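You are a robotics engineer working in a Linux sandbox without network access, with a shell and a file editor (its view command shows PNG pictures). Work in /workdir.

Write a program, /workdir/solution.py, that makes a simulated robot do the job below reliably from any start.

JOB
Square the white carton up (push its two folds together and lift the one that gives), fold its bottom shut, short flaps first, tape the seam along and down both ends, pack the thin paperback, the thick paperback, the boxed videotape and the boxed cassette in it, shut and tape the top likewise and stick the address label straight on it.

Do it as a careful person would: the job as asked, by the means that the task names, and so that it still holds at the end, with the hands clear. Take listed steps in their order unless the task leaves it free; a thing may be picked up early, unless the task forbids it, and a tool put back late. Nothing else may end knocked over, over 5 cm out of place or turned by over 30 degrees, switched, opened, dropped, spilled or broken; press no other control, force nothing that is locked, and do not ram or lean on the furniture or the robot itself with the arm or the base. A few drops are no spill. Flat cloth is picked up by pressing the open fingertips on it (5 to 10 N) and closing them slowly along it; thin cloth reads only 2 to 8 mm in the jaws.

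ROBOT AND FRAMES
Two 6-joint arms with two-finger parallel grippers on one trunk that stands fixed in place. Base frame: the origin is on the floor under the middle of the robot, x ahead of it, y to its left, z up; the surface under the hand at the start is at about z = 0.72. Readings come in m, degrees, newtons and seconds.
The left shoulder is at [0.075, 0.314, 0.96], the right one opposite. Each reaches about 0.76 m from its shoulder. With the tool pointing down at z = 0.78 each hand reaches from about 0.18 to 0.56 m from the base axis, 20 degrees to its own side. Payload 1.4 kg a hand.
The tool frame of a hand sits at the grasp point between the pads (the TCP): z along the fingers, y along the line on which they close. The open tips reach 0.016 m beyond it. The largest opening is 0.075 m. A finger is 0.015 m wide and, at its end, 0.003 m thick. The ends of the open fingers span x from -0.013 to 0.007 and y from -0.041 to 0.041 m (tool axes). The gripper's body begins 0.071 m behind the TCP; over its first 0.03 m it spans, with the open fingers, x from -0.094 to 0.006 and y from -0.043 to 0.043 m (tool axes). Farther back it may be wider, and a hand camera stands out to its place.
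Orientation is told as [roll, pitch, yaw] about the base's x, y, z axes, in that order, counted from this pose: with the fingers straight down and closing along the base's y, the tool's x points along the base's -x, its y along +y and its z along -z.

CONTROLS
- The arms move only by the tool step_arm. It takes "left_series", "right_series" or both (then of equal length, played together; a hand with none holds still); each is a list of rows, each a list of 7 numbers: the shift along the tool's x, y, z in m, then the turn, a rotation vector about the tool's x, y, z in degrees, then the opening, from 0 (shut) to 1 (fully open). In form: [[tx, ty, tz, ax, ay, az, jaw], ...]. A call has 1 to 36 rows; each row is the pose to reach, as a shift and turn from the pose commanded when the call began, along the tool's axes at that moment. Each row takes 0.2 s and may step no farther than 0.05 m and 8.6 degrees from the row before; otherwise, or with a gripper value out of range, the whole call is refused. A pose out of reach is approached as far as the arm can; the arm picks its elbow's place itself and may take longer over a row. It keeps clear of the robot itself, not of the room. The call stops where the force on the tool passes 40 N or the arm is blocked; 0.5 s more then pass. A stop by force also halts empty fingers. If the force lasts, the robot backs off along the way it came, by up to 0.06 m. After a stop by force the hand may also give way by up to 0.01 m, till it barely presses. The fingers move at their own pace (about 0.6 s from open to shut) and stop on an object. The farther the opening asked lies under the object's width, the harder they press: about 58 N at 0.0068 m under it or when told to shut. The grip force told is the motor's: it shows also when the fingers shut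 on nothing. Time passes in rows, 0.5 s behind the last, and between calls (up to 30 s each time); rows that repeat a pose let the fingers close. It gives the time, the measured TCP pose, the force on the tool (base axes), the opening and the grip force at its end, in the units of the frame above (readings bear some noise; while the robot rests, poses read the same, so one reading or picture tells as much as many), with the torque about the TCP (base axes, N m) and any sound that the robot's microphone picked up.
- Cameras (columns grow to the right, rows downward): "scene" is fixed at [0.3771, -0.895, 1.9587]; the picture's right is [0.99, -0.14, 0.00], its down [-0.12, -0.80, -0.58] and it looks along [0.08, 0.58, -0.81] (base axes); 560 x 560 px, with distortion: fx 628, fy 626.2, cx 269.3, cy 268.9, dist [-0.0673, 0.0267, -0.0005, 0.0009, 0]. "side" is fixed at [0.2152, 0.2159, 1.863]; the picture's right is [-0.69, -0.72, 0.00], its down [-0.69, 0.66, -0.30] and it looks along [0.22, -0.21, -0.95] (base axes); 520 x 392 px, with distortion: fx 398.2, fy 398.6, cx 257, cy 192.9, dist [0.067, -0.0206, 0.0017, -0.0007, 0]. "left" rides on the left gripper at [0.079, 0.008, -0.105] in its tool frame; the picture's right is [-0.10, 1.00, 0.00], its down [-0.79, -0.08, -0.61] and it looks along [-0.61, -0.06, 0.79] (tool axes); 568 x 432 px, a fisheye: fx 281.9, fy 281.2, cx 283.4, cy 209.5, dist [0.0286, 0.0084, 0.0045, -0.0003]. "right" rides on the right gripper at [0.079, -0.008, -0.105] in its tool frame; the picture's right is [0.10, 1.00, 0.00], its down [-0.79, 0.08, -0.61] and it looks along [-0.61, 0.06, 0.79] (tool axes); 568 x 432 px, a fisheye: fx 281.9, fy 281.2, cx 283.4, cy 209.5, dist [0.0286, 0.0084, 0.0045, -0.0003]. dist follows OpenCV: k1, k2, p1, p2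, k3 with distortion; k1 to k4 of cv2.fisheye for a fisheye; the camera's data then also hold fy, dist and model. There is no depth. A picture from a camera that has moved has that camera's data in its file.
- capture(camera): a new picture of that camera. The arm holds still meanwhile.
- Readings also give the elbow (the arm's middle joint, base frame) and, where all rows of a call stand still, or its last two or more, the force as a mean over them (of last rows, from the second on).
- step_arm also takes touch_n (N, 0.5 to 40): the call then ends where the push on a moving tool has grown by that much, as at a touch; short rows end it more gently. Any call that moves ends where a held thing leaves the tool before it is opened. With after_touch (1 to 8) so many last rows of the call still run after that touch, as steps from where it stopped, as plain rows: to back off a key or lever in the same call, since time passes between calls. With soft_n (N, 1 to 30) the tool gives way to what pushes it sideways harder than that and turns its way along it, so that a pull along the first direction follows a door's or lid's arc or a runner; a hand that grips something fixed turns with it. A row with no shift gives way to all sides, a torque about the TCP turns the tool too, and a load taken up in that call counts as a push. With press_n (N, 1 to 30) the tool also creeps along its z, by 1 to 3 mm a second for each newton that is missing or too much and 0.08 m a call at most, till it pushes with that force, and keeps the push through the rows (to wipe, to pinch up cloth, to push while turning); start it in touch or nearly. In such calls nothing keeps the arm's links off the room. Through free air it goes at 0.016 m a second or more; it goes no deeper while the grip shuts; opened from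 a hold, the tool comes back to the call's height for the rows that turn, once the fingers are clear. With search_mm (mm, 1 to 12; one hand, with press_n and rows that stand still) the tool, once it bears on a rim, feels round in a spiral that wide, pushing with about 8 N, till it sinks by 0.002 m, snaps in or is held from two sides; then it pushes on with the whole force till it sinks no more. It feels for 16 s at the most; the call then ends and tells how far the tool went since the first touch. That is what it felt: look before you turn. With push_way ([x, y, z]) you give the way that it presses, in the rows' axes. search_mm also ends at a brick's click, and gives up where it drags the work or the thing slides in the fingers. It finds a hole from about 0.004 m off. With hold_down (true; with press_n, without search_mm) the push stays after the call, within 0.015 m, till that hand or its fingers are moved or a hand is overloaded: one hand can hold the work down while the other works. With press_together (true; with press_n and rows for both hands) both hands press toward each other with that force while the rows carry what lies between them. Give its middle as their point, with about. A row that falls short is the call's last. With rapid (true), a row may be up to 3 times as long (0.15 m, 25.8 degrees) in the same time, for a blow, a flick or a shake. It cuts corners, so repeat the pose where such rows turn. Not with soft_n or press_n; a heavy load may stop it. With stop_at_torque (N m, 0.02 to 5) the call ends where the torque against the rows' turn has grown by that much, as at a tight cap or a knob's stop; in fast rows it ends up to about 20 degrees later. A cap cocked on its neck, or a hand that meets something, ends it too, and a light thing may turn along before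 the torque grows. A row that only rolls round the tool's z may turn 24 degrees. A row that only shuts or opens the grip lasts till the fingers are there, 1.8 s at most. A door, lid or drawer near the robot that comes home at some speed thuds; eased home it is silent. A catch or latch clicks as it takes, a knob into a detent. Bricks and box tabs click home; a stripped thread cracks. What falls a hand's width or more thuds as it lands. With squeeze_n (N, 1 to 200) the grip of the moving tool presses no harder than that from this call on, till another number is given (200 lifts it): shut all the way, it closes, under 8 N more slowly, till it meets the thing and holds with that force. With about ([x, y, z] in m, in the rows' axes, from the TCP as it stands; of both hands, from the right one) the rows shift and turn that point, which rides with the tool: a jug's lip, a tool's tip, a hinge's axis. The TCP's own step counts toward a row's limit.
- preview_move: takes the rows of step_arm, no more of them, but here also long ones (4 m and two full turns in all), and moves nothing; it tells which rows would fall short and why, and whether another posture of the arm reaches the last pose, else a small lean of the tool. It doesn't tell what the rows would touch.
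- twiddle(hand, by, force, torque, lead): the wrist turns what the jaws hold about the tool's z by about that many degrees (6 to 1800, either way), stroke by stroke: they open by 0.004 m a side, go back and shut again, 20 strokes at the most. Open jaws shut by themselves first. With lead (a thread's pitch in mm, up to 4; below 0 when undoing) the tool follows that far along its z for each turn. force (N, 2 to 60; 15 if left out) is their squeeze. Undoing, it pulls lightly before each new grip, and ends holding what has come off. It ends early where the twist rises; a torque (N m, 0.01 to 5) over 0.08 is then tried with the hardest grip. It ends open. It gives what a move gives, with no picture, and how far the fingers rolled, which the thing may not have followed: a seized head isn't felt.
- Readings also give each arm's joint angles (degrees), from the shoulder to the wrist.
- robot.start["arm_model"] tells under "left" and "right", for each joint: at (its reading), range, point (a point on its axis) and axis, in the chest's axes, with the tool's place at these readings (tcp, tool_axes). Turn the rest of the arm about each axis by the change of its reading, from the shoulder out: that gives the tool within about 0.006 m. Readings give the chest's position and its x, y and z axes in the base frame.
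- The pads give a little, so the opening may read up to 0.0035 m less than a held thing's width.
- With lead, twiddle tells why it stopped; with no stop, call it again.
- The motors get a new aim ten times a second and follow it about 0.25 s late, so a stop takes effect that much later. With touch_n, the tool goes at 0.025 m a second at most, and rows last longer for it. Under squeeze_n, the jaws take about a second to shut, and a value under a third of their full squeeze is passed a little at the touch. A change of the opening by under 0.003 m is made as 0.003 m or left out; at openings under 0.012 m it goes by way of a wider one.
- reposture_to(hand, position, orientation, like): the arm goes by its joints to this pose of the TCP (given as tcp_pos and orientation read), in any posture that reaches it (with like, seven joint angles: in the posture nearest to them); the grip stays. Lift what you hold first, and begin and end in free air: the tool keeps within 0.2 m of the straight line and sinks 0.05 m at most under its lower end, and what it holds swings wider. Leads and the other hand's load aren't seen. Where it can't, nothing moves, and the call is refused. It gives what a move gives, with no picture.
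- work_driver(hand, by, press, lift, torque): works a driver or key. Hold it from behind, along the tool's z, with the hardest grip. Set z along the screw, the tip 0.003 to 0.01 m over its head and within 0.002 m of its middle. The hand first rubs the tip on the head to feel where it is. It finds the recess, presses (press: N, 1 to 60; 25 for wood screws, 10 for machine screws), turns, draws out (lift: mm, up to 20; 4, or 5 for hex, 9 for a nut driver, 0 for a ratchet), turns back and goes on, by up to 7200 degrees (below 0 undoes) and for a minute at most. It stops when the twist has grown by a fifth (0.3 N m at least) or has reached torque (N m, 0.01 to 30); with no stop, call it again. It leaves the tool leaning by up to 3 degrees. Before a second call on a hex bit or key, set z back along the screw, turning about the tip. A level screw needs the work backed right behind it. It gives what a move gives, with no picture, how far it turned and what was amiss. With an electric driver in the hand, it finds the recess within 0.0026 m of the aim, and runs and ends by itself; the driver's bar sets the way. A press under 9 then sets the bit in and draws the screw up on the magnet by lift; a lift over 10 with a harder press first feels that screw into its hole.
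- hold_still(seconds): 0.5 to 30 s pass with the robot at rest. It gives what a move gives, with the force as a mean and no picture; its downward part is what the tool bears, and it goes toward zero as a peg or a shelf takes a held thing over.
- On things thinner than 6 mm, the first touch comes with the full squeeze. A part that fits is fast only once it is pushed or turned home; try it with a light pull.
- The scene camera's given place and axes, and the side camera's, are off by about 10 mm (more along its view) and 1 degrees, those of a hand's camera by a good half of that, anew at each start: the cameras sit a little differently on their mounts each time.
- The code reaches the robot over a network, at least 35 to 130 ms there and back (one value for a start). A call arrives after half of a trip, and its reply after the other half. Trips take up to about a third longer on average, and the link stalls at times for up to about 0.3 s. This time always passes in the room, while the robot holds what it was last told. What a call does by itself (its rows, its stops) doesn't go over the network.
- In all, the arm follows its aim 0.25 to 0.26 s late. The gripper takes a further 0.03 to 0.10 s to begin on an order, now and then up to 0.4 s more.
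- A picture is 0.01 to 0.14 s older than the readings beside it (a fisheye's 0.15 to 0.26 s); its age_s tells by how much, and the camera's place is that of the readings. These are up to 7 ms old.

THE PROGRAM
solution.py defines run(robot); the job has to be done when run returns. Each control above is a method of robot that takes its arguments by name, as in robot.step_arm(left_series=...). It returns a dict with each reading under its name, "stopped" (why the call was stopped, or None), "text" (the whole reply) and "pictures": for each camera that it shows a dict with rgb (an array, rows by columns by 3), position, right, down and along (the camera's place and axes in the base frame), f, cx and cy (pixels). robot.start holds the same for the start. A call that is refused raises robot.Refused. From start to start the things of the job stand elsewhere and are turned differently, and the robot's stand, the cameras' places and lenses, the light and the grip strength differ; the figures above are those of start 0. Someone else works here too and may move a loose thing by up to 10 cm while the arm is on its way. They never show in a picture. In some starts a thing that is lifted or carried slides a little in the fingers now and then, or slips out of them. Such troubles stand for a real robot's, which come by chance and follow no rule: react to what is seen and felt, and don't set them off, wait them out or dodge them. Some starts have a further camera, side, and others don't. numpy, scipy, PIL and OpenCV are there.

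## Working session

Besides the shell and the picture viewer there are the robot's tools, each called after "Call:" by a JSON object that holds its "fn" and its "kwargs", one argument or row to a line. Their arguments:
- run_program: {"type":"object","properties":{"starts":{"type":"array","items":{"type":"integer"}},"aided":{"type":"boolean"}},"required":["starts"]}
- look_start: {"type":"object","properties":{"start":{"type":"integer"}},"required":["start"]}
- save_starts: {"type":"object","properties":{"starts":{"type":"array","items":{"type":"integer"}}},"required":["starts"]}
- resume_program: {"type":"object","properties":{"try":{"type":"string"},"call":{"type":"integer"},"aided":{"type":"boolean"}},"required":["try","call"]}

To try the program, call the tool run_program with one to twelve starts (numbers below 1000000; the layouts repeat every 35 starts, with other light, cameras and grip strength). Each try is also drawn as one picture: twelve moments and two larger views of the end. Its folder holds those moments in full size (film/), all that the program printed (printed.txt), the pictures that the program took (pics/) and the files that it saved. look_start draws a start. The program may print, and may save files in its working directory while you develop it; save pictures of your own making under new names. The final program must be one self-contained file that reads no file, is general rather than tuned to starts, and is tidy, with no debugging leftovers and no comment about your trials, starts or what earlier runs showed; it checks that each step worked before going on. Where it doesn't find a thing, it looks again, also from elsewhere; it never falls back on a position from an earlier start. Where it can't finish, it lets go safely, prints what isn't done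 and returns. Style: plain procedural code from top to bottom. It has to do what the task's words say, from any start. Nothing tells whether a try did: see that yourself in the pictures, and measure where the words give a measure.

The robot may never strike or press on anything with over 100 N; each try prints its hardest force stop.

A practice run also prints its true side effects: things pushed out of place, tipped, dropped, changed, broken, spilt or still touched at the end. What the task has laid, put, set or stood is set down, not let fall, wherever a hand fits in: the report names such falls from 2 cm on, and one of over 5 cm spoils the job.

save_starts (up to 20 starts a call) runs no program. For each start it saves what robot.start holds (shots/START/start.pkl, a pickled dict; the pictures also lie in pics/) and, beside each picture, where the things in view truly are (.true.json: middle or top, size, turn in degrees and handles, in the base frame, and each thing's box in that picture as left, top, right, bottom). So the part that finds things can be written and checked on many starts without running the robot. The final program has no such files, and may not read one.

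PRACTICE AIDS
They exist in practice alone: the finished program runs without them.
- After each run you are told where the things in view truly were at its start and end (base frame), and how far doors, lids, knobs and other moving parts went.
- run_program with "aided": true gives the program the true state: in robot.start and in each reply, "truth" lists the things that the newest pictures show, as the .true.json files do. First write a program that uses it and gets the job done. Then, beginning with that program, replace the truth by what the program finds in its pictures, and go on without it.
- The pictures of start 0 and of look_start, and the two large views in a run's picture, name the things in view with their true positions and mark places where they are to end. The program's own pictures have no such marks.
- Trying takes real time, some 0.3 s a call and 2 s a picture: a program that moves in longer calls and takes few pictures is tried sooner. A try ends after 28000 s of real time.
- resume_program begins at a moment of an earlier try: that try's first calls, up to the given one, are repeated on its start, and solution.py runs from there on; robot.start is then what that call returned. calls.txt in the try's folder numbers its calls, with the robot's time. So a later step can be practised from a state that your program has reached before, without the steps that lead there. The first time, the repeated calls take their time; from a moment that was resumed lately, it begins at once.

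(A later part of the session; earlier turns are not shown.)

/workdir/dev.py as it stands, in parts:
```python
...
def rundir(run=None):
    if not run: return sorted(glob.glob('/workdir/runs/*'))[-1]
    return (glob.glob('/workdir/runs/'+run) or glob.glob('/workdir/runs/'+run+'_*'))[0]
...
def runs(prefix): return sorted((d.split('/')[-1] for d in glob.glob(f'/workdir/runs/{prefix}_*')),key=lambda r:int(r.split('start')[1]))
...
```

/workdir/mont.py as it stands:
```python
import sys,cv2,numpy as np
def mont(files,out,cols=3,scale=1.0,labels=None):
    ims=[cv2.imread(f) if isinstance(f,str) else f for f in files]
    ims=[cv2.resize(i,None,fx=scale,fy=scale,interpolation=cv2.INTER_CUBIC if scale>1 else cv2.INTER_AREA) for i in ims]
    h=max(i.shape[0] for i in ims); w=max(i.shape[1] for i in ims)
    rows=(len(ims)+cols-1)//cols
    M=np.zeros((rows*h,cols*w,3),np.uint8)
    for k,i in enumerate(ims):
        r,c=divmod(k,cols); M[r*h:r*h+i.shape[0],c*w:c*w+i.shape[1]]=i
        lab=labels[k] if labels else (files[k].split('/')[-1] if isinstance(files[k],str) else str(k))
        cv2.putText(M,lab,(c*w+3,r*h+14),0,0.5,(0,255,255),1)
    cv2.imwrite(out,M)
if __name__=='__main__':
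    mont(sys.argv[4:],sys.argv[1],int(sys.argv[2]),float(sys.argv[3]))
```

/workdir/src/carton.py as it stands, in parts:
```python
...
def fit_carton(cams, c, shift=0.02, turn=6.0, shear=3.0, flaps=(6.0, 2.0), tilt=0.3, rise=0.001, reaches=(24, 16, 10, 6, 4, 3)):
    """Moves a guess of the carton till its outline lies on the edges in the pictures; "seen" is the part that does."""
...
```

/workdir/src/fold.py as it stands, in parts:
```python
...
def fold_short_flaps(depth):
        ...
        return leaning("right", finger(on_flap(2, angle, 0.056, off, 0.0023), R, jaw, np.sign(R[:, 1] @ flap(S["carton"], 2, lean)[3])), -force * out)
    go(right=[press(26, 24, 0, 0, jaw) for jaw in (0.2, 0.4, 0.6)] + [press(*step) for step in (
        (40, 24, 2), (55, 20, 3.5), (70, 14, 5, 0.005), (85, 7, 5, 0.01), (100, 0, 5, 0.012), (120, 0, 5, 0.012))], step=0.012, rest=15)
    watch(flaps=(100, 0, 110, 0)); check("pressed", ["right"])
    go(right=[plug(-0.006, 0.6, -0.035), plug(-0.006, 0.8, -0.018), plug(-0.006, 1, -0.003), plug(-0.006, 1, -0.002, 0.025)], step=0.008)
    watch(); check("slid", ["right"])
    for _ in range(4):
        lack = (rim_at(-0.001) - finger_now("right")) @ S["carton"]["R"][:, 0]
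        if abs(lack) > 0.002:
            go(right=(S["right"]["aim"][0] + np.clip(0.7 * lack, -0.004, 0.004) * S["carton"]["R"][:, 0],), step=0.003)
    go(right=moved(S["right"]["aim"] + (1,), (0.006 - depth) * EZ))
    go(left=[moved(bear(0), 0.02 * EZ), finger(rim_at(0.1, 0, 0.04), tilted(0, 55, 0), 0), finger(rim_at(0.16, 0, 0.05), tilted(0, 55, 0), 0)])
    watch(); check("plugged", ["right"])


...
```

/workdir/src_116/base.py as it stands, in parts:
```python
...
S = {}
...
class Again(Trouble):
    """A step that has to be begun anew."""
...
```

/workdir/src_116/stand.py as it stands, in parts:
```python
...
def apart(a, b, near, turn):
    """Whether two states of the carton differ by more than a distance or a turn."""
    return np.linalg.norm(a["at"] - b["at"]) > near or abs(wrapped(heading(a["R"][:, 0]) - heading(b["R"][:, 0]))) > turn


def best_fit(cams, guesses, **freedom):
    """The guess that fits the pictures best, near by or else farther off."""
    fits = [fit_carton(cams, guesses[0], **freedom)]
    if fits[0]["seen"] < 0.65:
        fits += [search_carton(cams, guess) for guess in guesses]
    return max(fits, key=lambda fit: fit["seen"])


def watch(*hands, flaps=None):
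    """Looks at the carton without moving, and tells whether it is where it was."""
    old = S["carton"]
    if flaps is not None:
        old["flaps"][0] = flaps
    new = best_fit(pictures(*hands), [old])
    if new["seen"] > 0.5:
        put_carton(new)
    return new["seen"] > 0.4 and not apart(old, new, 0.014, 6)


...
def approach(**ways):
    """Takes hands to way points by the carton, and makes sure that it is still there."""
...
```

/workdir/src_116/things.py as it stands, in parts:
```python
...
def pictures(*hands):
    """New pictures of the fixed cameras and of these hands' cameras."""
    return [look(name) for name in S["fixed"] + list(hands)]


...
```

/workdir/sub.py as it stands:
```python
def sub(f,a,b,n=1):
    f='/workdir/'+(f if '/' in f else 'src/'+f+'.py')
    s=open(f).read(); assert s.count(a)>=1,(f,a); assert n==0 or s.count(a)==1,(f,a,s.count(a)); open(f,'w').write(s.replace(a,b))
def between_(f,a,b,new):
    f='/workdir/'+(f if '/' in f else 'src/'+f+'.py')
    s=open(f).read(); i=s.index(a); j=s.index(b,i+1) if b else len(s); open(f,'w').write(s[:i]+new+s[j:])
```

View /workdir/v/a.png

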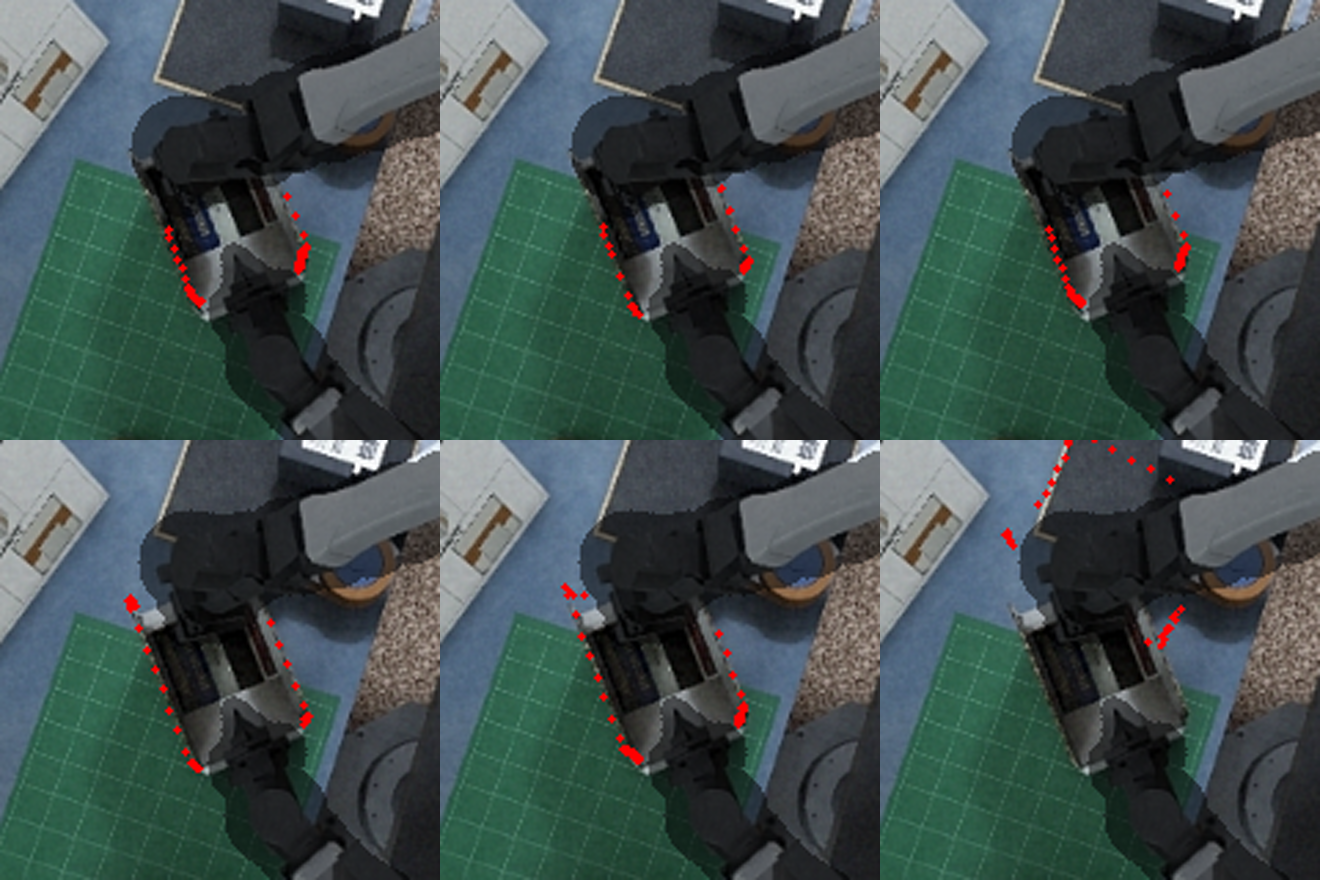

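```bash
cd /workdir && python3 - <<'P'
exec(open('sub.py').read())
sub('stand','''    new = best_fit(pictures(*hands), [old])
''','''    cams = pictures(*hands)
    new, near = best_fit(cams, [old]), fit_carton(cams, old, shift=0.005, turn=2, reaches=(8, 6, 4, 3))
    if apart(new, near, 0.007, 3) and new["seen"] < near["seen"] + 0.1:
        new = near
''')
sub('fold','''        if abs(lack) > 0.002:
''','''        if abs(lack) > 0.03:
            S["carton"]["flaps"][0] = 50, 0, 35, 0
            raise Again("the fingertips don't lie on both short flaps")
        if abs(lack) > 0.002:
''')
P
grep -h -A1 "\[slid\]" runs/1{06,10,16,17}_*/log.txt | grep "r tip" | sed 's/.*tip \[ *//' | awk '{print $1}' | sort -n | uniq -c | tr '\n' ' '
cat > exp/watchall.py <<'P'
exec(open('/workdir/dev.py').read())
# how often the near fit would replace the far one in the approach() looks of runs in which the carton was moved
import glob
for run in [r for p in ('106','110','116') for r in runs(p)]:
    L=open(rundir(run)+'/log.txt').read()
    if 'carton was moved' in L: print(run, L.count('carton was moved'))
P
python3 exp/watchall.py; grep -l "carton was moved" runs/*/log.txt | wc -l
```

```text
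      1 -74.       1 -16.       4 -13.       3 -12.       8 -11.       1 -10.      13 -9.      14 -8.      17 -7.      10 -6.       3 -5.       5 -4.       1 -3. 106_start71 2
2
```

```bash
cd /workdir && python3 final.py && cp solution.py tidy_118.py && python3 -m pyflakes solution.py 2>&1 | head; head -30 solution.py
```

```text
unused: [] debug left: set()
2316 lines
python3.13: No module named pyflakes
"""Squares a carton up, shuts and tapes its bottom, packs four things in it, shuts and tapes its top and labels it."""
import functools
import math
import re
import numpy as np
import cv2
from scipy.spatial.transform import Rotation

HANDS = ("left", "right")
DOWN = np.diag([-1.0, 1.0, -1.0])
EX, EY, EZ = np.eye(3)
TABLE = 0.72
FINGER_END = np.array([0, 0, 0.016])
S = {}


class Trouble(Exception):
    """A step that can't be done."""


class Again(Trouble):
    """A step that has to be begun anew."""


class Dropped(Again):
    """A thing has slipped out of the fingers."""


def vec(*a):
    return np.array(a, float)
```

Call:
{"fn": "run_program", "kwargs": {
  "starts": [101,102,103,104,105,106,107,108,109,110,111,112]
}}

```text
start 101: the program ran to its end; ended at 1105 s after 719 calls; force stops 0; side effects: none; picture: runs/118_start101/film.png
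truly, at the start (base frame, m): white carton middle [0.485, 0.079, 0.722], turned -65.0 degrees; thin paperback middle [0.416, 0.325, 0.782], turned 17.0 degrees; white carton inside top [0.433, 0.055, 0.798], turned -65.0 degrees; thick paperback middle [0.469, 0.341, 0.783], turned 17.0 degrees; boxed videotape middle [0.526, 0.358, 0.78], turned 17.0 degrees; boxed cassette middle [0.577, 0.374, 0.763], turned 17.0 degrees; address label middle [0.434, -0.424, 0.803], turned -80.0 degrees; white carton left bottom flap middle [0.382, 0.07, 0.728], turned to 0.0 degrees (shut 90.0, open 0.0); white carton front bottom flap middle [0.393, 0.037, 0.722], turned to 0.0 degrees (shut 90.0, open 0.0); white carton back bottom flap middle [0.456, -0.1, 0.731], turned to 0.0 degrees (shut 90.0, open 0.0); white carton left wall middle [0.471, 0.111, 0.728], turned to 2.0 degrees (shut 90.0, open 0.0); white carton back wall middle [0.548, -0.057, 0.731], turned to 178.0 degrees (shut 90.0, open 0.0); blue tape gun middle [0.471, -0.273, 0.757], turned 12.0 degrees; order rack middle [0.496, 0.349, 0.735], turned 17.0 degrees; white carton left top flap middle [0.559, 0.152, 0.728], turned to 0.0 degrees (shut 90.0, open 0.0); white carton front top flap middle [0.577, 0.122, 0.722], turned to 0.0 degrees (shut 90.0, open 0.0)
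truly, at the end (base frame, m): white carton middle [0.493, -0.069, 0.785], turned -96.0 degrees; address label middle [0.4, -0.056, 0.85], turned -6.0 degrees; white carton right top flap middle [0.409, -0.135, 0.844], turned to 89.9 degrees (shut 90.0, open 0.0); white carton back top flap middle [0.378, -0.057, 0.848], turned to 90.2 degrees (shut 90.0, open 0.0); white carton right wall middle [0.405, -0.172, 0.785], turned to 89.9 degrees (shut 90.0, open 0.0); white carton front top flap middle [0.455, -0.065, 0.848], turned to 90.1 degrees (shut 90.0, open 0.0); white carton back wall middle [0.34, -0.053, 0.785], turned to 90.1 degrees (shut 90.0, open 0.0); white carton left top flap middle [0.424, 0.012, 0.844], turned to 89.9 degrees (shut 90.0, open 0.0); white carton left wall middle [0.428, 0.05, 0.785], turned to 89.9 degrees (shut 90.0, open 0.0); blue tape gun middle [0.468, -0.274, 0.757], turned 12.0 degrees; label feeder middle [0.459, -0.42, 0.765], turned -80.0 degrees; taping board middle [0.486, -0.346, 0.724], turned -80.0 degrees; order rack middle [0.496, 0.349, 0.735], turned 17.0 degrees
truly, parts that move: white carton left bottom flap turns from 90 (shut) to 0 (open) degrees: 0 at the start, 0 to 106.9 on the way, 89.7 at the end; white carton front bottom flap turns from 90 (shut) to 0 (open) degrees: 0 at the start, -4.1 to 90.3 on the way, 90.1 at the end; white carton back bottom flap turns from 90 (shut) to 0 (open) degrees: 0 at the start, -22.3 to 90.3 on the way, 90 at the end; white carton left wall turns from 90 (shut) to 0 (open) degrees: 2 at the start, 2 to 135.1 on the way, 89.9 at the end; white carton back wall turns from 90 (shut) to 0 (open) degrees: 178 at the start, 45 to 178 on the way, 90.1 at the end; white carton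 left top flap turns from 90 (shut) to 0 (open) degrees: 0 at the start, 0 to 94.1 on the way, 89.9 at the end; white carton front top flap turns from 90 (shut) to 0 (open) degrees: 0 at the start, -10.7 to 90.3 on the way, 90.1 at the end; white carton right bottom flap turns from 90 (shut) to 0 (open) degrees: -0 at the start, -0 to 116.7 on the way, 89.7 at the end
The carton is packed, taped and labelled.

start 102: the program ran to its end; ended at 847 s after 605 calls; force stops 0; side effects: none; picture: runs/118_start102/film.png
truly, at the start (base frame, m): white carton middle [0.445, 0.045, 0.722], turned -90.0 degrees; thin paperback middle [0.392, 0.43, 0.782], turned -64.0 degrees; white carton inside top [0.387, 0.045, 0.798], turned -90.0 degrees; thick paperback middle [0.417, 0.38, 0.783], turned -64.0 degrees; boxed videotape middle [0.443, 0.327, 0.78], turned -64.0 degrees; boxed cassette middle [0.466, 0.279, 0.763], turned -64.0 degrees; address label middle [0.395, -0.448, 0.803], turned -90.0 degrees; label feeder middle [0.421, -0.448, 0.765], turned -90.0 degrees; white carton left bottom flap middle [0.347, 0.08, 0.728], turned to 0.0 degrees (shut 90.0, open 0.0); order rack middle [0.429, 0.355, 0.735], turned -64.0 degrees; taping board middle [0.46, -0.38, 0.724], turned -90.0 degrees; blue tape gun middle [0.458, -0.306, 0.757], turned 2.0 degrees; white carton left wall middle [0.445, 0.08, 0.728], turned to 2.0 degrees (shut 90.0, open 0.0); white carton front bottom flap middle [0.343, 0.045, 0.722], turned to 0.0 degrees (shut 90.0, open 0.0); white carton left top flap middle [0.542, 0.08, 0.728], turned to 0.0 degrees (shut 90.0, open 0.0); white carton right bottom flap middle [0.347, -0.14, 0.724], turned to -0.0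 degrees (shut 90.0, open 0.0)
truly, at the end (base frame, m): white carton middle [0.522, 0.027, 0.785], turned -46.0 degrees; thin paperback middle [0.514, -0.001, 0.781], turned -55.0 degrees; thick paperback middle [0.496, -0.019, 0.782], turned -54.0 degrees; boxed videotape middle [0.471, -0.035, 0.78], turned -58.0 degrees; boxed cassette middle [0.457, -0.103, 0.762], turned -50.0 degrees; address label middle [0.395, -0.448, 0.803], turned -90.0 degrees; white carton back top flap middle [0.405, -0.075, 0.886], turned to -1.3 degrees (shut 90.0, open 0.0); white carton left top flap middle [0.407, 0.034, 0.866], turned to 55.5 degrees (shut 90.0, open 0.0); white carton back wall middle [0.406, -0.074, 0.785], turned to 87.6 degrees (shut 90.0, open 0.0); white carton left wall middle [0.387, 0.057, 0.785], turned to 92.4 degrees (shut 90.0, open 0.0); white carton right top flap middle [0.516, -0.076, 0.846], turned to 87.4 degrees (shut 90.0, open 0.0); white carton front top flap middle [0.519, 0.024, 0.886], turned to 5.7 degrees (shut 90.0, open 0.0); blue tape gun middle [0.45, -0.308, 0.757], turned 2.0 degrees; white carton right wall middle [0.541, -0.105, 0.785], turned to 92.4 degrees (shut 90.0, open 0.0); order rack middle [0.429, 0.355, 0.735], turned -64.0 degrees; white carton back bottom flap middle [0.434, -0.048, 0.722], turned to 90.0 degrees (shut 90.0, open 0.0)
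truly, parts that move: white carton left bottom flap turns from 90 (shut) to 0 (open) degrees: 0 at the start, -0.1 to 103.6 on the way, 89.7 at the end; white carton left wall turns from 90 (shut) to 0 (open) degrees: 2 at the start, 2 to 135.1 on the way, 92.4 at the end; white carton front bottom flap turns from 90 (shut) to 0 (open) degrees: 0 at the start, -1.4 to 90.3 on the way, 90 at the end; white carton left top flap turns from 90 (shut) to 0 (open) degrees: 0 at the start, 0 to 94.1 on the way, 55.5 at the end; white carton right bottom flap turns from 90 (shut) to 0 (open) degrees: -0 at the start, -1.2 to 119.5 on the way, 89.7 at the end; white carton right wall turns from 90 (shut) to 0 (open) degrees: 2 at the start, 2 to 135.1 on the way, 92.4 at the end; white carton back bottom flap turns from 90 (shut) to 0 (open) degrees: 0 at the start, -11.5 to 90.3 on the way, 90 at the end; white carton back wall turns from 90 (shut) to 0 (open) degrees: 178 at the start, 45 to 178 on the way, 87.6 at the end
Stopped: a flap is not gripped. Not done: fold the short top flaps, fold the long top flaps, tape the top, put the tape gun back, stick the label on.

start 103: the program ran to its end; ended at 1077 s after 713 calls; force stops 0; side effects: none; picture: runs/118_start103/film.png
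truly, at the start (base frame, m): white carton middle [0.495, 0.045, 0.722], turned -90.0 degrees; thin paperback middle [0.619, 0.301, 0.782], turned 148.0 degrees; white carton inside top [0.437, 0.045, 0.798], turned -90.0 degrees; thick paperback middle [0.572, 0.331, 0.783], turned 148.0 degrees; boxed videotape middle [0.521, 0.363, 0.78], turned 148.0 degrees; boxed cassette middle [0.477, 0.391, 0.763], turned 148.0 degrees; address label middle [0.445, -0.448, 0.803], turned -90.0 degrees; white carton back bottom flap middle [0.393, -0.105, 0.731], turned to 0.0 degrees (shut 90.0, open 0.0); white carton front bottom flap middle [0.393, 0.045, 0.722], turned to 0.0 degrees (shut 90.0, open 0.0); white carton right bottom flap middle [0.397, -0.14, 0.724], turned to -0.0 degrees (shut 90.0, open 0.0); white carton left bottom flap middle [0.397, 0.08, 0.728], turned to 0.0 degrees (shut 90.0, open 0.0); white carton back wall middle [0.494, -0.105, 0.731], turned to 178.0 degrees (shut 90.0, open 0.0); white carton right wall middle [0.494, -0.14, 0.724], turned to 2.0 degrees (shut 90.0, open 0.0); white carton left wall middle [0.495, 0.08, 0.728], turned to 2.0 degrees (shut 90.0, open 0.0); white carton back top flap middle [0.596, -0.105, 0.731], turned to 0.0 degrees (shut 90.0, open 0.0); white carton right top flap middle [0.592, -0.14, 0.724], turned to -0.0 degrees (shut 90.0, open 0.0)
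truly, at the end (base frame, m): white carton middle [0.522, -0.06, 0.785], turned -98.0 degrees; address label middle [0.428, -0.047, 0.85], turned -8.0 degrees; white carton right top flap middle [0.436, -0.123, 0.844], turned to 89.8 degrees (shut 90.0, open 0.0); white carton back top flap middle [0.408, -0.044, 0.848], turned to 90.2 degrees (shut 90.0, open 0.0); white carton right wall middle [0.43, -0.16, 0.785], turned to 89.8 degrees (shut 90.0, open 0.0); white carton back wall middle [0.37, -0.039, 0.785], turned to 90.2 degrees (shut 90.0, open 0.0); white carton left top flap middle [0.457, 0.023, 0.844], turned to 89.8 degrees (shut 90.0, open 0.0); white carton front top flap middle [0.485, -0.055, 0.848], turned to 90.1 degrees (shut 90.0, open 0.0); white carton left wall middle [0.462, 0.061, 0.785], turned to 89.8 degrees (shut 90.0, open 0.0); blue tape gun middle [0.502, -0.307, 0.757], turned 2.0 degrees; label feeder middle [0.471, -0.448, 0.765], turned -90.0 degrees; taping board middle [0.51, -0.38, 0.724], turned -90.0 degrees; order rack middle [0.547, 0.348, 0.735], turned 143.0 degrees
truly, parts that move: white carton back bottom flap turns from 90 (shut) to 0 (open) degrees: 0 at the start, -14.3 to 90.3 on the way, 90 at the end; white carton front bottom flap turns from 90 (shut) to 0 (open) degrees: 0 at the start, -4.6 to 90.3 on the way, 90 at the end; white carton right bottom flap turns from 90 (shut) to 0 (open) degrees: -0 at the start, -0 to 116.6 on the way, 89.7 at the end; white carton left bottom flap turns from 90 (shut) to 0 (open) degrees: 0 at the start, -0.3 to 106.5 on the way, 89.7 at the end; white carton back wall turns from 90 (shut) to 0 (open) degrees: 178 at the start, 45 to 178 on the way, 90.2 at the end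; white carton right wall turns from 90 (shut) to 0 (open) degrees: 2 at the start, 2 to 135 on the way, 89.8 at the end; white carton left wall turns from 90 (shut) to 0 (open) degrees: 2 at the start, 2 to 135 on the way, 89.8 at the end; white carton back top flap turns from 90 (shut) to 0 (open) degrees: 0 at the start, -1.1 to 90.3 on the way, 90.2 at the end
The carton is packed, taped and labelled.

start 104: the program ran to its end; ended at 1100 s after 723 calls; force stops 0; side effects: none; picture: runs/118_start104/film.png
truly, at the start (base frame, m): white carton middle [0.422, 0.023, 0.722], turned -3.0 degrees; thin paperback middle [0.488, 0.314, 0.782], turned -170.0 degrees; white carton inside top [0.419, -0.034, 0.798], turned -3.0 degrees; thick paperback middle [0.433, 0.304, 0.783], turned -170.0 degrees; boxed videotape middle [0.375, 0.294, 0.78], turned -170.0 degrees; boxed cassette middle [0.323, 0.284, 0.763], turned -170.0 degrees; address label middle [0.402, -0.511, 0.803], turned -87.0 degrees; white carton left top flap middle [0.391, 0.122, 0.728], turned to 0.0 degrees (shut 90.0, open 0.0); white carton left bottom flap middle [0.382, -0.072, 0.728], turned to 0.0 degrees (shut 90.0, open 0.0); white carton front top flap middle [0.426, 0.125, 0.722], turned to 0.0 degrees (shut 90.0, open 0.0); white carton left wall middle [0.387, 0.025, 0.728], turned to 2.0 degrees (shut 90.0, open 0.0); white carton front bottom flap middle [0.417, -0.078, 0.722], turned to 0.0 degrees (shut 90.0, open 0.0); order rack middle [0.406, 0.299, 0.735], turned -170.0 degrees; white carton back top flap middle [0.576, 0.118, 0.731], turned to 0.0 degrees (shut 90.0, open 0.0); white carton back wall middle [0.571, 0.016, 0.731], turned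 to 178.0 degrees (shut 90.0, open 0.0); white carton back bottom flap middle [0.567, -0.085, 0.731], turned to 0.0 degrees (shut 90.0, open 0.0)
truly, at the end (base frame, m): white carton middle [0.502, -0.03, 0.785], turned -95.0 degrees; address label middle [0.404, -0.016, 0.85], turned -7.0 degrees; white carton right top flap middle [0.419, -0.096, 0.844], turned to 89.9 degrees (shut 90.0, open 0.0); white carton left top flap middle [0.433, 0.05, 0.844], turned to 89.9 degrees (shut 90.0, open 0.0); white carton back top flap middle [0.387, -0.02, 0.848], turned to 90.2 degrees (shut 90.0, open 0.0); white carton right wall middle [0.415, -0.134, 0.785], turned to 89.5 degrees (shut 90.0, open 0.0); white carton left wall middle [0.436, 0.088, 0.785], turned to 89.5 degrees (shut 90.0, open 0.0); white carton front top flap middle [0.464, -0.026, 0.848], turned to 90.1 degrees (shut 90.0, open 0.0); white carton back wall middle [0.349, -0.016, 0.785], turned to 90.5 degrees (shut 90.0, open 0.0); order rack middle [0.406, 0.299, 0.735], turned -170.0 degrees; blue tape gun middle [0.455, -0.369, 0.757], turned 5.0 degrees; taping board middle [0.464, -0.44, 0.724], turned -87.0 degrees; label feeder middle [0.428, -0.51, 0.765], turned -87.0 degrees
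truly, parts that move: white carton left top flap turns from 90 (shut) to 0 (open) degrees: 0 at the start, 0 to 94.1 on the way, 89.9 at the end; white carton left bottom flap turns from 90 (shut) to 0 (open) degrees: 0 at the start, -2 to 102.9 on the way, 89.7 at the end; white carton front top flap turns from 90 (shut) to 0 (open) degrees: 0 at the start, -11.6 to 90.3 on the way, 90.1 at the end; white carton left wall turns from 90 (shut) to 0 (open) degrees: 2 at the start, 2 to 135.1 on the way, 89.5 at the end; white carton front bottom flap turns from 90 (shut) to 0 (open) degrees: 0 at the start, -2.7 to 90.3 on the way, 90.1 at the end; white carton back top flap turns from 90 (shut) to 0 (open) degrees: 0 at the start, -0.4 to 90.3 on the way, 90.2 at the end; white carton back wall turns from 90 (shut) to 0 (open) degrees: 178 at the start, 45 to 178 on the way, 90.5 at the end; white carton back bottom flap turns from 90 (shut) to 0 (open) degrees: 0 at the start, -20 to 90.3 on the way, 89.9 at the end
The carton is packed, taped and labelled.

start 105: the program ran to its end; ended at 1130 s after 717 calls; force stops 0; side effects: none; picture: runs/118_start105/film.png
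truly, at the start (base frame, m): white carton middle [0.461, 0.038, 0.722], turned -67.0 degrees; thin paperback middle [0.429, 0.401, 0.782], turned -59.0 degrees; white carton inside top [0.409, 0.016, 0.798], turned -67.0 degrees; thick paperback middle [0.457, 0.353, 0.783], turned -59.0 degrees; boxed videotape middle [0.488, 0.302, 0.78], turned -59.0 degrees; boxed cassette middle [0.515, 0.257, 0.763], turned -59.0 degrees; address label middle [0.405, -0.487, 0.803], turned -84.0 degrees; white carton front bottom flap middle [0.368, -0.002, 0.722], turned to 0.0 degrees (shut 90.0, open 0.0); white carton left bottom flap middle [0.358, 0.032, 0.728], turned to 0.0 degrees (shut 90.0, open 0.0); white carton back bottom flap middle [0.428, -0.139, 0.731], turned to 0.0 degrees (shut 90.0, open 0.0); white carton right bottom flap middle [0.445, -0.17, 0.724], turned to -0.0 degrees (shut 90.0, open 0.0); white carton left wall middle [0.447, 0.071, 0.728], turned to 2.0 degrees (shut 90.0, open 0.0); white carton back wall middle [0.521, -0.099, 0.731], turned to 178.0 degrees (shut 90.0, open 0.0); white carton right wall middle [0.535, -0.132, 0.724], turned to 2.0 degrees (shut 90.0, open 0.0); order rack middle [0.472, 0.329, 0.735], turned -59.0 degrees; blue tape gun middle [0.454, -0.339, 0.757], turned 8.0 degrees
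truly, at the end (base frame, m): white carton middle [0.499, -0.031, 0.785], turned -92.0 degrees; address label middle [0.4, -0.029, 0.85], turned -2.0 degrees; white carton right top flap middle [0.42, -0.102, 0.844], turned to 89.9 degrees (shut 90.0, open 0.0); white carton back top flap middle [0.383, -0.028, 0.848], turned to 90.2 degrees (shut 90.0, open 0.0); white carton right wall middle [0.418, -0.141, 0.785], turned to 89.8 degrees (shut 90.0, open 0.0); white carton left top flap middle [0.425, 0.045, 0.844], turned to 89.9 degrees (shut 90.0, open 0.0); white carton front top flap middle [0.461, -0.03, 0.848], turned to 90.1 degrees (shut 90.0, open 0.0); white carton left wall middle [0.426, 0.083, 0.785], turned to 89.8 degrees (shut 90.0, open 0.0); white carton back wall middle [0.345, -0.026, 0.785], turned to 90.2 degrees (shut 90.0, open 0.0); blue tape gun middle [0.452, -0.343, 0.757], turned 7.0 degrees; order rack middle [0.472, 0.329, 0.735], turned -59.0 degrees; taping board middle [0.463, -0.413, 0.724], turned -84.0 degrees; label feeder middle [0.431, -0.484, 0.765], turned -84.0 degrees
truly, parts that move: white carton front bottom flap turns from 90 (shut) to 0 (open) degrees: 0 at the start, -3.5 to 90.3 on the way, 90.1 at the end; white carton left bottom flap turns from 90 (shut) to 0 (open) degrees: 0 at the start, -1.2 to 105.9 on the way, 89.7 at the end; white carton back bottom flap turns from 90 (shut) to 0 (open) degrees: 0 at the start, -16.8 to 90.3 on the way, 90 at the end; white carton right bottom flap turns from 90 (shut) to 0 (open) degrees: -0 at the start, -1.7 to 117.4 on the way, 89.7 at the end; white carton left wall turns from 90 (shut) to 0 (open) degrees: 2 at the start, 2 to 135.1 on the way, 89.8 at the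 end; white carton back wall turns from 90 (shut) to 0 (open) degrees: 178 at the start, 45 to 178 on the way, 90.2 at the end; white carton right wall turns from 90 (shut) to 0 (open) degrees: 2 at the start, 2 to 135.1 on the way, 89.8 at the end; white carton left top flap turns from 90 (shut) to 0 (open) degrees: 0 at the start, -0.4 to 94.1 on the way, 89.9 at the end
The carton is packed, taped and labelled.

start 106: the program ran to its end; ended at 1109 s after 722 calls; force stops 0; side effects: none; picture: runs/118_start106/film.png
truly, at the start (base frame, m): white carton middle [0.446, 0.051, 0.722], turned -84.0 degrees; thin paperback middle [0.518, 0.333, 0.782], turned 118.0 degrees; white carton inside top [0.389, 0.045, 0.798], turned -84.0 degrees; thick paperback middle [0.491, 0.382, 0.783], turned 118.0 degrees; boxed videotape middle [0.463, 0.435, 0.78], turned 118.0 degrees; boxed cassette middle [0.438, 0.481, 0.763], turned 118.0 degrees; address label middle [0.443, -0.47, 0.803], turned -72.0 degrees; label feeder middle [0.468, -0.462, 0.765], turned -72.0 degrees; blue tape gun middle [0.46, -0.316, 0.757], turned 20.0 degrees; taping board middle [0.484, -0.386, 0.724], turned -72.0 degrees; white carton right bottom flap middle [0.368, -0.143, 0.724], turned to -0.0 degrees (shut 90.0, open 0.0); white carton back bottom flap middle [0.361, -0.108, 0.731], turned to 0.0 degrees (shut 90.0, open 0.0); order rack middle [0.478, 0.407, 0.735], turned 118.0 degrees; white carton back wall middle [0.461, -0.098, 0.731], turned to 178.0 degrees (shut 90.0, open 0.0)
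truly, at the end (base frame, m): white carton middle [0.496, -0.04, 0.785], turned -93.0 degrees; address label middle [0.404, -0.036, 0.85], turned -4.0 degrees; white carton right top flap middle [0.415, -0.109, 0.844], turned to 89.9 degrees (shut 90.0, open 0.0); white carton back top flap middle [0.381, -0.033, 0.848], turned to 90.2 degrees (shut 90.0, open 0.0); white carton right wall middle [0.413, -0.147, 0.785], turned to 89.8 degrees (shut 90.0, open 0.0); white carton left top flap middle [0.424, 0.038, 0.844], turned to 89.9 degrees (shut 90.0, open 0.0); white carton front top flap middle [0.458, -0.037, 0.848], turned to 90.2 degrees (shut 90.0, open 0.0); white carton back wall middle [0.343, -0.031, 0.785], turned to 90.2 degrees (shut 90.0, open 0.0); white carton left wall middle [0.426, 0.076, 0.785], turned to 89.8 degrees (shut 90.0, open 0.0); blue tape gun middle [0.457, -0.317, 0.757], turned 19.0 degrees; taping board middle [0.484, -0.386, 0.724], turned -72.0 degrees; order rack middle [0.478, 0.407, 0.735], turned 118.0 degrees; label feeder middle [0.468, -0.462, 0.765], turned -72.0 degrees
truly, parts that move: white carton right bottom flap turns from 90 (shut) to 0 (open) degrees: -0 at the start, -0.1 to 122 on the way, 89.7 at the end; white carton back bottom flap turns from 90 (shut) to 0 (open) degrees: 0 at the start, -20.8 to 90.3 on the way, 90 at the end; white carton back wall turns from 90 (shut) to 0 (open) degrees: 178 at the start, 45 to 178 on the way, 90.2 at the end; white carton back top flap turns from 90 (shut) to 0 (open) degrees: 0 at the start, -1.6 to 90.3 on the way, 90.2 at the end; white carton right wall turns from 90 (shut) to 0 (open) degrees: 2 at the start, 2 to 135 on the way, 89.8 at the end; white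 carton left bottom flap turns from 90 (shut) to 0 (open) degrees: 0 at the start, 0 to 103.8 on the way, 89.7 at the end; white carton front bottom flap turns from 90 (shut) to 0 (open) degrees: 0 at the start, -4.1 to 90.3 on the way, 90.1 at the end; white carton left wall turns from 90 (shut) to 0 (open) degrees: 2 at the start, 2 to 135 on the way, 89.8 at the end
The carton is packed, taped and labelled.

start 107: the program ran to its end; ended at 988 s after 628 calls; force stops 3, the hardest at 50 N; side effects: none; picture: runs/118_start107/film.png
truly, at the start (base frame, m): white carton middle [0.394, 0.095, 0.722], turned -90.0 degrees; thin paperback middle [0.353, 0.474, 0.782], turned -88.0 degrees; white carton inside top [0.337, 0.095, 0.798], turned -90.0 degrees; thick paperback middle [0.356, 0.418, 0.783], turned -88.0 degrees; boxed videotape middle [0.358, 0.359, 0.78], turned -88.0 degrees; boxed cassette middle [0.361, 0.306, 0.763], turned -88.0 degrees; address label middle [0.345, -0.398, 0.803], turned -90.0 degrees; blue tape gun middle [0.409, -0.256, 0.757], turned 2.0 degrees; label feeder middle [0.371, -0.398, 0.765], turned -90.0 degrees; taping board middle [0.41, -0.33, 0.724], turned -90.0 degrees; white carton right wall middle [0.394, -0.09, 0.724], turned to 2.0 degrees (shut 90.0, open 0.0); white carton right top flap middle [0.492, -0.09, 0.724], turned to -0.0 degrees (shut 90.0, open 0.0); white carton right bottom flap middle [0.297, -0.09, 0.724], turned to -0.0 degrees (shut 90.0, open 0.0); white carton back wall middle [0.394, -0.055, 0.731], turned to 178.0 degrees (shut 90.0, open 0.0); order rack middle [0.357, 0.39, 0.735], turned -88.0 degrees; white carton back top flap middle [0.496, -0.055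, 0.731], turned to 0.0 degrees (shut 90.0, open 0.0)
truly, at the end (base frame, m): white carton middle [0.383, -0.087, 0.833], turned 44.0 degrees; thin paperback middle [0.353, 0.474, 0.782], turned -88.0 degrees; white carton inside top [0.477, -0.073, 0.834], turned 44.0 degrees; thick paperback middle [0.356, 0.418, 0.783], turned -88.0 degrees; boxed videotape middle [0.358, 0.359, 0.78], turned -88.0 degrees; boxed cassette middle [0.361, 0.306, 0.763], turned -88.0 degrees; address label middle [0.345, -0.398, 0.803], turned -90.0 degrees; white carton left top flap middle [0.369, 0.037, 0.944], turned to 1.6 degrees (shut 90.0, open 0.0); white carton left wall middle [0.437, -0.033, 0.945], turned to 90.0 degrees (shut 90.0, open 0.0); white carton back top flap middle [0.419, 0.091, 0.834], turned to 4.1 degrees (shut 90.0, open 0.0); white carton left bottom flap middle [0.48, -0.076, 0.907], turned to 86.9 degrees (shut 90.0, open 0.0); white carton front bottom flap middle [0.465, -0.128, 0.834], turned to 50.2 degrees (shut 90.0, open 0.0); white carton front top flap middle [0.312, -0.014, 0.833], turned to 0.2 degrees (shut 90.0, open 0.0); blue tape gun middle [0.413, -0.259, 0.757], turned 0.0 degrees; white carton back wall middle [0.492, 0.021, 0.834], turned to 90.0 degrees (shut 90.0, open 0.0); label feeder middle [0.371, -0.398, 0.765], turned -90.0 degrees
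truly, parts that move: white carton right wall turns from 90 (shut) to 0 (open) degrees: 2 at the start, 2 to 135 on the way, 90 at the end; white carton right top flap turns from 90 (shut) to 0 (open) degrees: -0 at the start, -0 to 1.3 on the way, 1.1 at the end; white carton right bottom flap turns from 90 (shut) to 0 (open) degrees: -0 at the start, -0.9 to 117.6 on the way, 87 at the end; white carton back wall turns from 90 (shut) to 0 (open) degrees: 178 at the start, 45 to 178 on the way, 90 at the end; white carton back top flap turns from 90 (shut) to 0 (open) degrees: 0 at the start, 0 to 12.3 on the way, 4.1 at the end; white carton back bottom flap turns from 90 (shut) to 0 (open) degrees: 0 at the start, -17.7 to 90.3 on the way, 49.4 at the end; white carton front bottom flap turns from 90 (shut) to 0 (open) degrees: 0 at the start, -4 to 90.3 on the way, 50.2 at the end; white carton left bottom flap turns from 90 (shut) to 0 (open) degrees: 0 at the start, 0 to 105.8 on the way, 86.9 at the end
Stopped: the long flaps are not both held down. Not done: tape the bottom, lay the carton down, stand the carton on its bottom, pack the thin paperback, pack the thick paperback, pack the boxed videotape, pack the boxed cassette, crease the near top flap, fold the short top flaps, fold the long top flaps, tape the top, put the tape gun back, stick the label on.

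start 108: the program ran to its end; ended at 1144 s after 718 calls; force stops 0; side effects: none; picture: runs/118_start108/film.png
truly, at the start (base frame, m): white carton middle [0.452, -0.087, 0.722], turned -86.0 degrees; thin paperback middle [0.428, 0.308, 0.782], turned -31.0 degrees; white carton inside top [0.395, -0.092, 0.798], turned -86.0 degrees; thick paperback middle [0.476, 0.28, 0.783], turned -31.0 degrees; boxed videotape middle [0.527, 0.249, 0.78], turned -31.0 degrees; boxed cassette middle [0.573, 0.223, 0.763], turned -31.0 degrees; address label middle [0.419, -0.56, 0.803], turned -85.0 degrees; white carton front bottom flap middle [0.351, -0.095, 0.722], turned to 0.0 degrees (shut 90.0, open 0.0); white carton back bottom flap middle [0.362, -0.245, 0.731], turned to 0.0 degrees (shut 90.0, open 0.0); white carton left bottom flap middle [0.352, -0.06, 0.728], turned to 0.0 degrees (shut 90.0, open 0.0); white carton back wall middle [0.463, -0.237, 0.731], turned to 178.0 degrees (shut 90.0, open 0.0); white carton left wall middle [0.449, -0.052, 0.728], turned to 2.0 degrees (shut 90.0, open 0.0); white carton left top flap middle [0.546, -0.045, 0.728], turned to 0.0 degrees (shut 90.0, open 0.0); white carton front top flap middle [0.553, -0.08, 0.722], turned to 0.0 degrees (shut 90.0, open 0.0); white carton back top flap middle [0.564, -0.229, 0.731], turned to 0.0 degrees (shut 90.0, open 0.0); blue tape gun middle [0.47, -0.413, 0.757], turned 7.0 degrees
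truly, at the end (base frame, m): white carton middle [0.505, -0.027, 0.785], turned -95.0 degrees; address label middle [0.407, -0.023, 0.85], turned -5.0 degrees; white carton right top flap middle [0.422, -0.095, 0.844], turned to 89.9 degrees (shut 90.0, open 0.0); white carton left top flap middle [0.434, 0.052, 0.844], turned to 89.9 degrees (shut 90.0, open 0.0); white carton back top flap middle [0.389, -0.018, 0.848], turned to 90.2 degrees (shut 90.0, open 0.0); white carton right wall middle [0.419, -0.133, 0.785], turned to 89.7 degrees (shut 90.0, open 0.0); white carton left wall middle [0.437, 0.09, 0.785], turned to 89.7 degrees (shut 90.0, open 0.0); white carton front top flap middle [0.467, -0.024, 0.848], turned to 90.1 degrees (shut 90.0, open 0.0); white carton back wall middle [0.351, -0.015, 0.785], turned to 90.3 degrees (shut 90.0, open 0.0); order rack middle [0.5, 0.265, 0.735], turned -31.0 degrees; blue tape gun middle [0.463, -0.416, 0.757], turned 6.0 degrees; taping board middle [0.478, -0.487, 0.724], turned -85.0 degrees; label feeder middle [0.445, -0.558, 0.765], turned -85.0 degrees
truly, parts that move: white carton front bottom flap turns from 90 (shut) to 0 (open) degrees: 0 at the start, -1.4 to 90.3 on the way, 90.1 at the end; white carton back bottom flap turns from 90 (shut) to 0 (open) degrees: 0 at the start, -21.3 to 90.3 on the way, 90 at the end; white carton left bottom flap turns from 90 (shut) to 0 (open) degrees: 0 at the start, -1.3 to 106 on the way, 89.7 at the end; white carton back wall turns from 90 (shut) to 0 (open) degrees: 178 at the start, 45 to 178 on the way, 90.3 at the end; white carton left wall turns from 90 (shut) to 0 (open) degrees: 2 at the start, 2 to 135.1 on the way, 89.7 at the end; white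 carton left top flap turns from 90 (shut) to 0 (open) degrees: 0 at the start, 0 to 94.1 on the way, 89.9 at the end; white carton front top flap turns from 90 (shut) to 0 (open) degrees: 0 at the start, -11 to 90.3 on the way, 90.1 at the end; white carton back top flap turns from 90 (shut) to 0 (open) degrees: 0 at the start, -2.1 to 90.3 on the way, 90.2 at the end
The carton is packed, taped and labelled.

start 109: the program ran to its end; ended at 1211 s after 741 calls; force stops 0; side effects: none; picture: runs/118_start109/film.png
truly, at the start (base frame, m): white carton middle [0.453, 0.102, 0.722], turned -101.0 degrees; thin paperback middle [0.474, 0.432, 0.782], turned -22.0 degrees; white carton inside top [0.397, 0.113, 0.798], turned -101.0 degrees; thick paperback middle [0.526, 0.411, 0.783], turned -22.0 degrees; boxed videotape middle [0.581, 0.388, 0.78], turned -22.0 degrees; boxed cassette middle [0.63, 0.368, 0.763], turned -22.0 degrees; address label middle [0.398, -0.471, 0.803], turned -92.0 degrees; white carton back bottom flap middle [0.324, -0.025, 0.731], turned to 0.0 degrees (shut 90.0, open 0.0); white carton right bottom flap middle [0.321, -0.061, 0.724], turned to -0.0 degrees (shut 90.0, open 0.0); white carton back wall middle [0.423, -0.045, 0.731], turned to 178.0 degrees (shut 90.0, open 0.0); white carton front bottom flap middle [0.353, 0.122, 0.722], turned to 0.0 degrees (shut 90.0, open 0.0); white carton right wall middle [0.416, -0.08, 0.724], turned to 2.0 degrees (shut 90.0, open 0.0); white carton left bottom flap middle [0.364, 0.155, 0.728], turned to 0.0 degrees (shut 90.0, open 0.0); white carton left wall middle [0.46, 0.136, 0.728], turned to 2.0 degrees (shut 90.0, open 0.0); white carton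 back top flap middle [0.523, -0.065, 0.731], turned to 0.0 degrees (shut 90.0, open 0.0); white carton right top flap middle [0.512, -0.099, 0.724], turned to -0.0 degrees (shut 90.0, open 0.0)
truly, at the end (base frame, m): white carton middle [0.49, -0.029, 0.785], turned -94.0 degrees; address label middle [0.393, -0.021, 0.85], turned -5.0 degrees; white carton right top flap middle [0.408, -0.097, 0.844], turned to 89.8 degrees (shut 90.0, open 0.0); white carton left top flap middle [0.418, 0.05, 0.844], turned to 89.8 degrees (shut 90.0, open 0.0); white carton back top flap middle [0.374, -0.021, 0.848], turned to 90.2 degrees (shut 90.0, open 0.0); white carton right wall middle [0.405, -0.135, 0.785], turned to 89.8 degrees (shut 90.0, open 0.0); white carton left wall middle [0.421, 0.088, 0.785], turned to 89.8 degrees (shut 90.0, open 0.0); white carton front top flap middle [0.452, -0.027, 0.848], turned to 90.1 degrees (shut 90.0, open 0.0); white carton back wall middle [0.336, -0.018, 0.785], turned to 90.2 degrees (shut 90.0, open 0.0); blue tape gun middle [0.46, -0.33, 0.757], turned 0.0 degrees; label feeder middle [0.424, -0.472, 0.765], turned -92.0 degrees; taping board middle [0.466, -0.405, 0.724], turned -92.0 degrees; order rack middle [0.549, 0.401, 0.735], turned -26.0 degrees
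truly, parts that move: white carton back bottom flap turns from 90 (shut) to 0 (open) degrees: 0 at the start, -16.7 to 90.3 on the way, 90 at the end; white carton right bottom flap turns from 90 (shut) to 0 (open) degrees: -0 at the start, -0.4 to 113.8 on the way, 89.7 at the end; white carton back wall turns from 90 (shut) to 0 (open) degrees: 178 at the start, 45 to 178 on the way, 90.2 at the end; white carton front bottom flap turns from 90 (shut) to 0 (open) degrees: 0 at the start, -3 to 90.3 on the way, 90 at the end; white carton right wall turns from 90 (shut) to 0 (open) degrees: 2 at the start, 2 to 135 on the way, 89.8 at the end; white carton left bottom flap turns from 90 (shut) to 0 (open) degrees: 0 at the start, -1.6 to 106.2 on the way, 89.7 at the end; white carton left wall turns from 90 (shut) to 0 (open) degrees: 2 at the start, 2 to 135 on the way, 89.8 at the end; white carton back top flap turns from 90 (shut) to 0 (open) degrees: 0 at the start, -1.6 to 90.3 on the way, 90.2 at the end
The carton is packed, taped and labelled.

start 110: the program ran to its end; ended at 1125 s after 709 calls; force stops 0; side effects: none; picture: runs/118_start110/film.png
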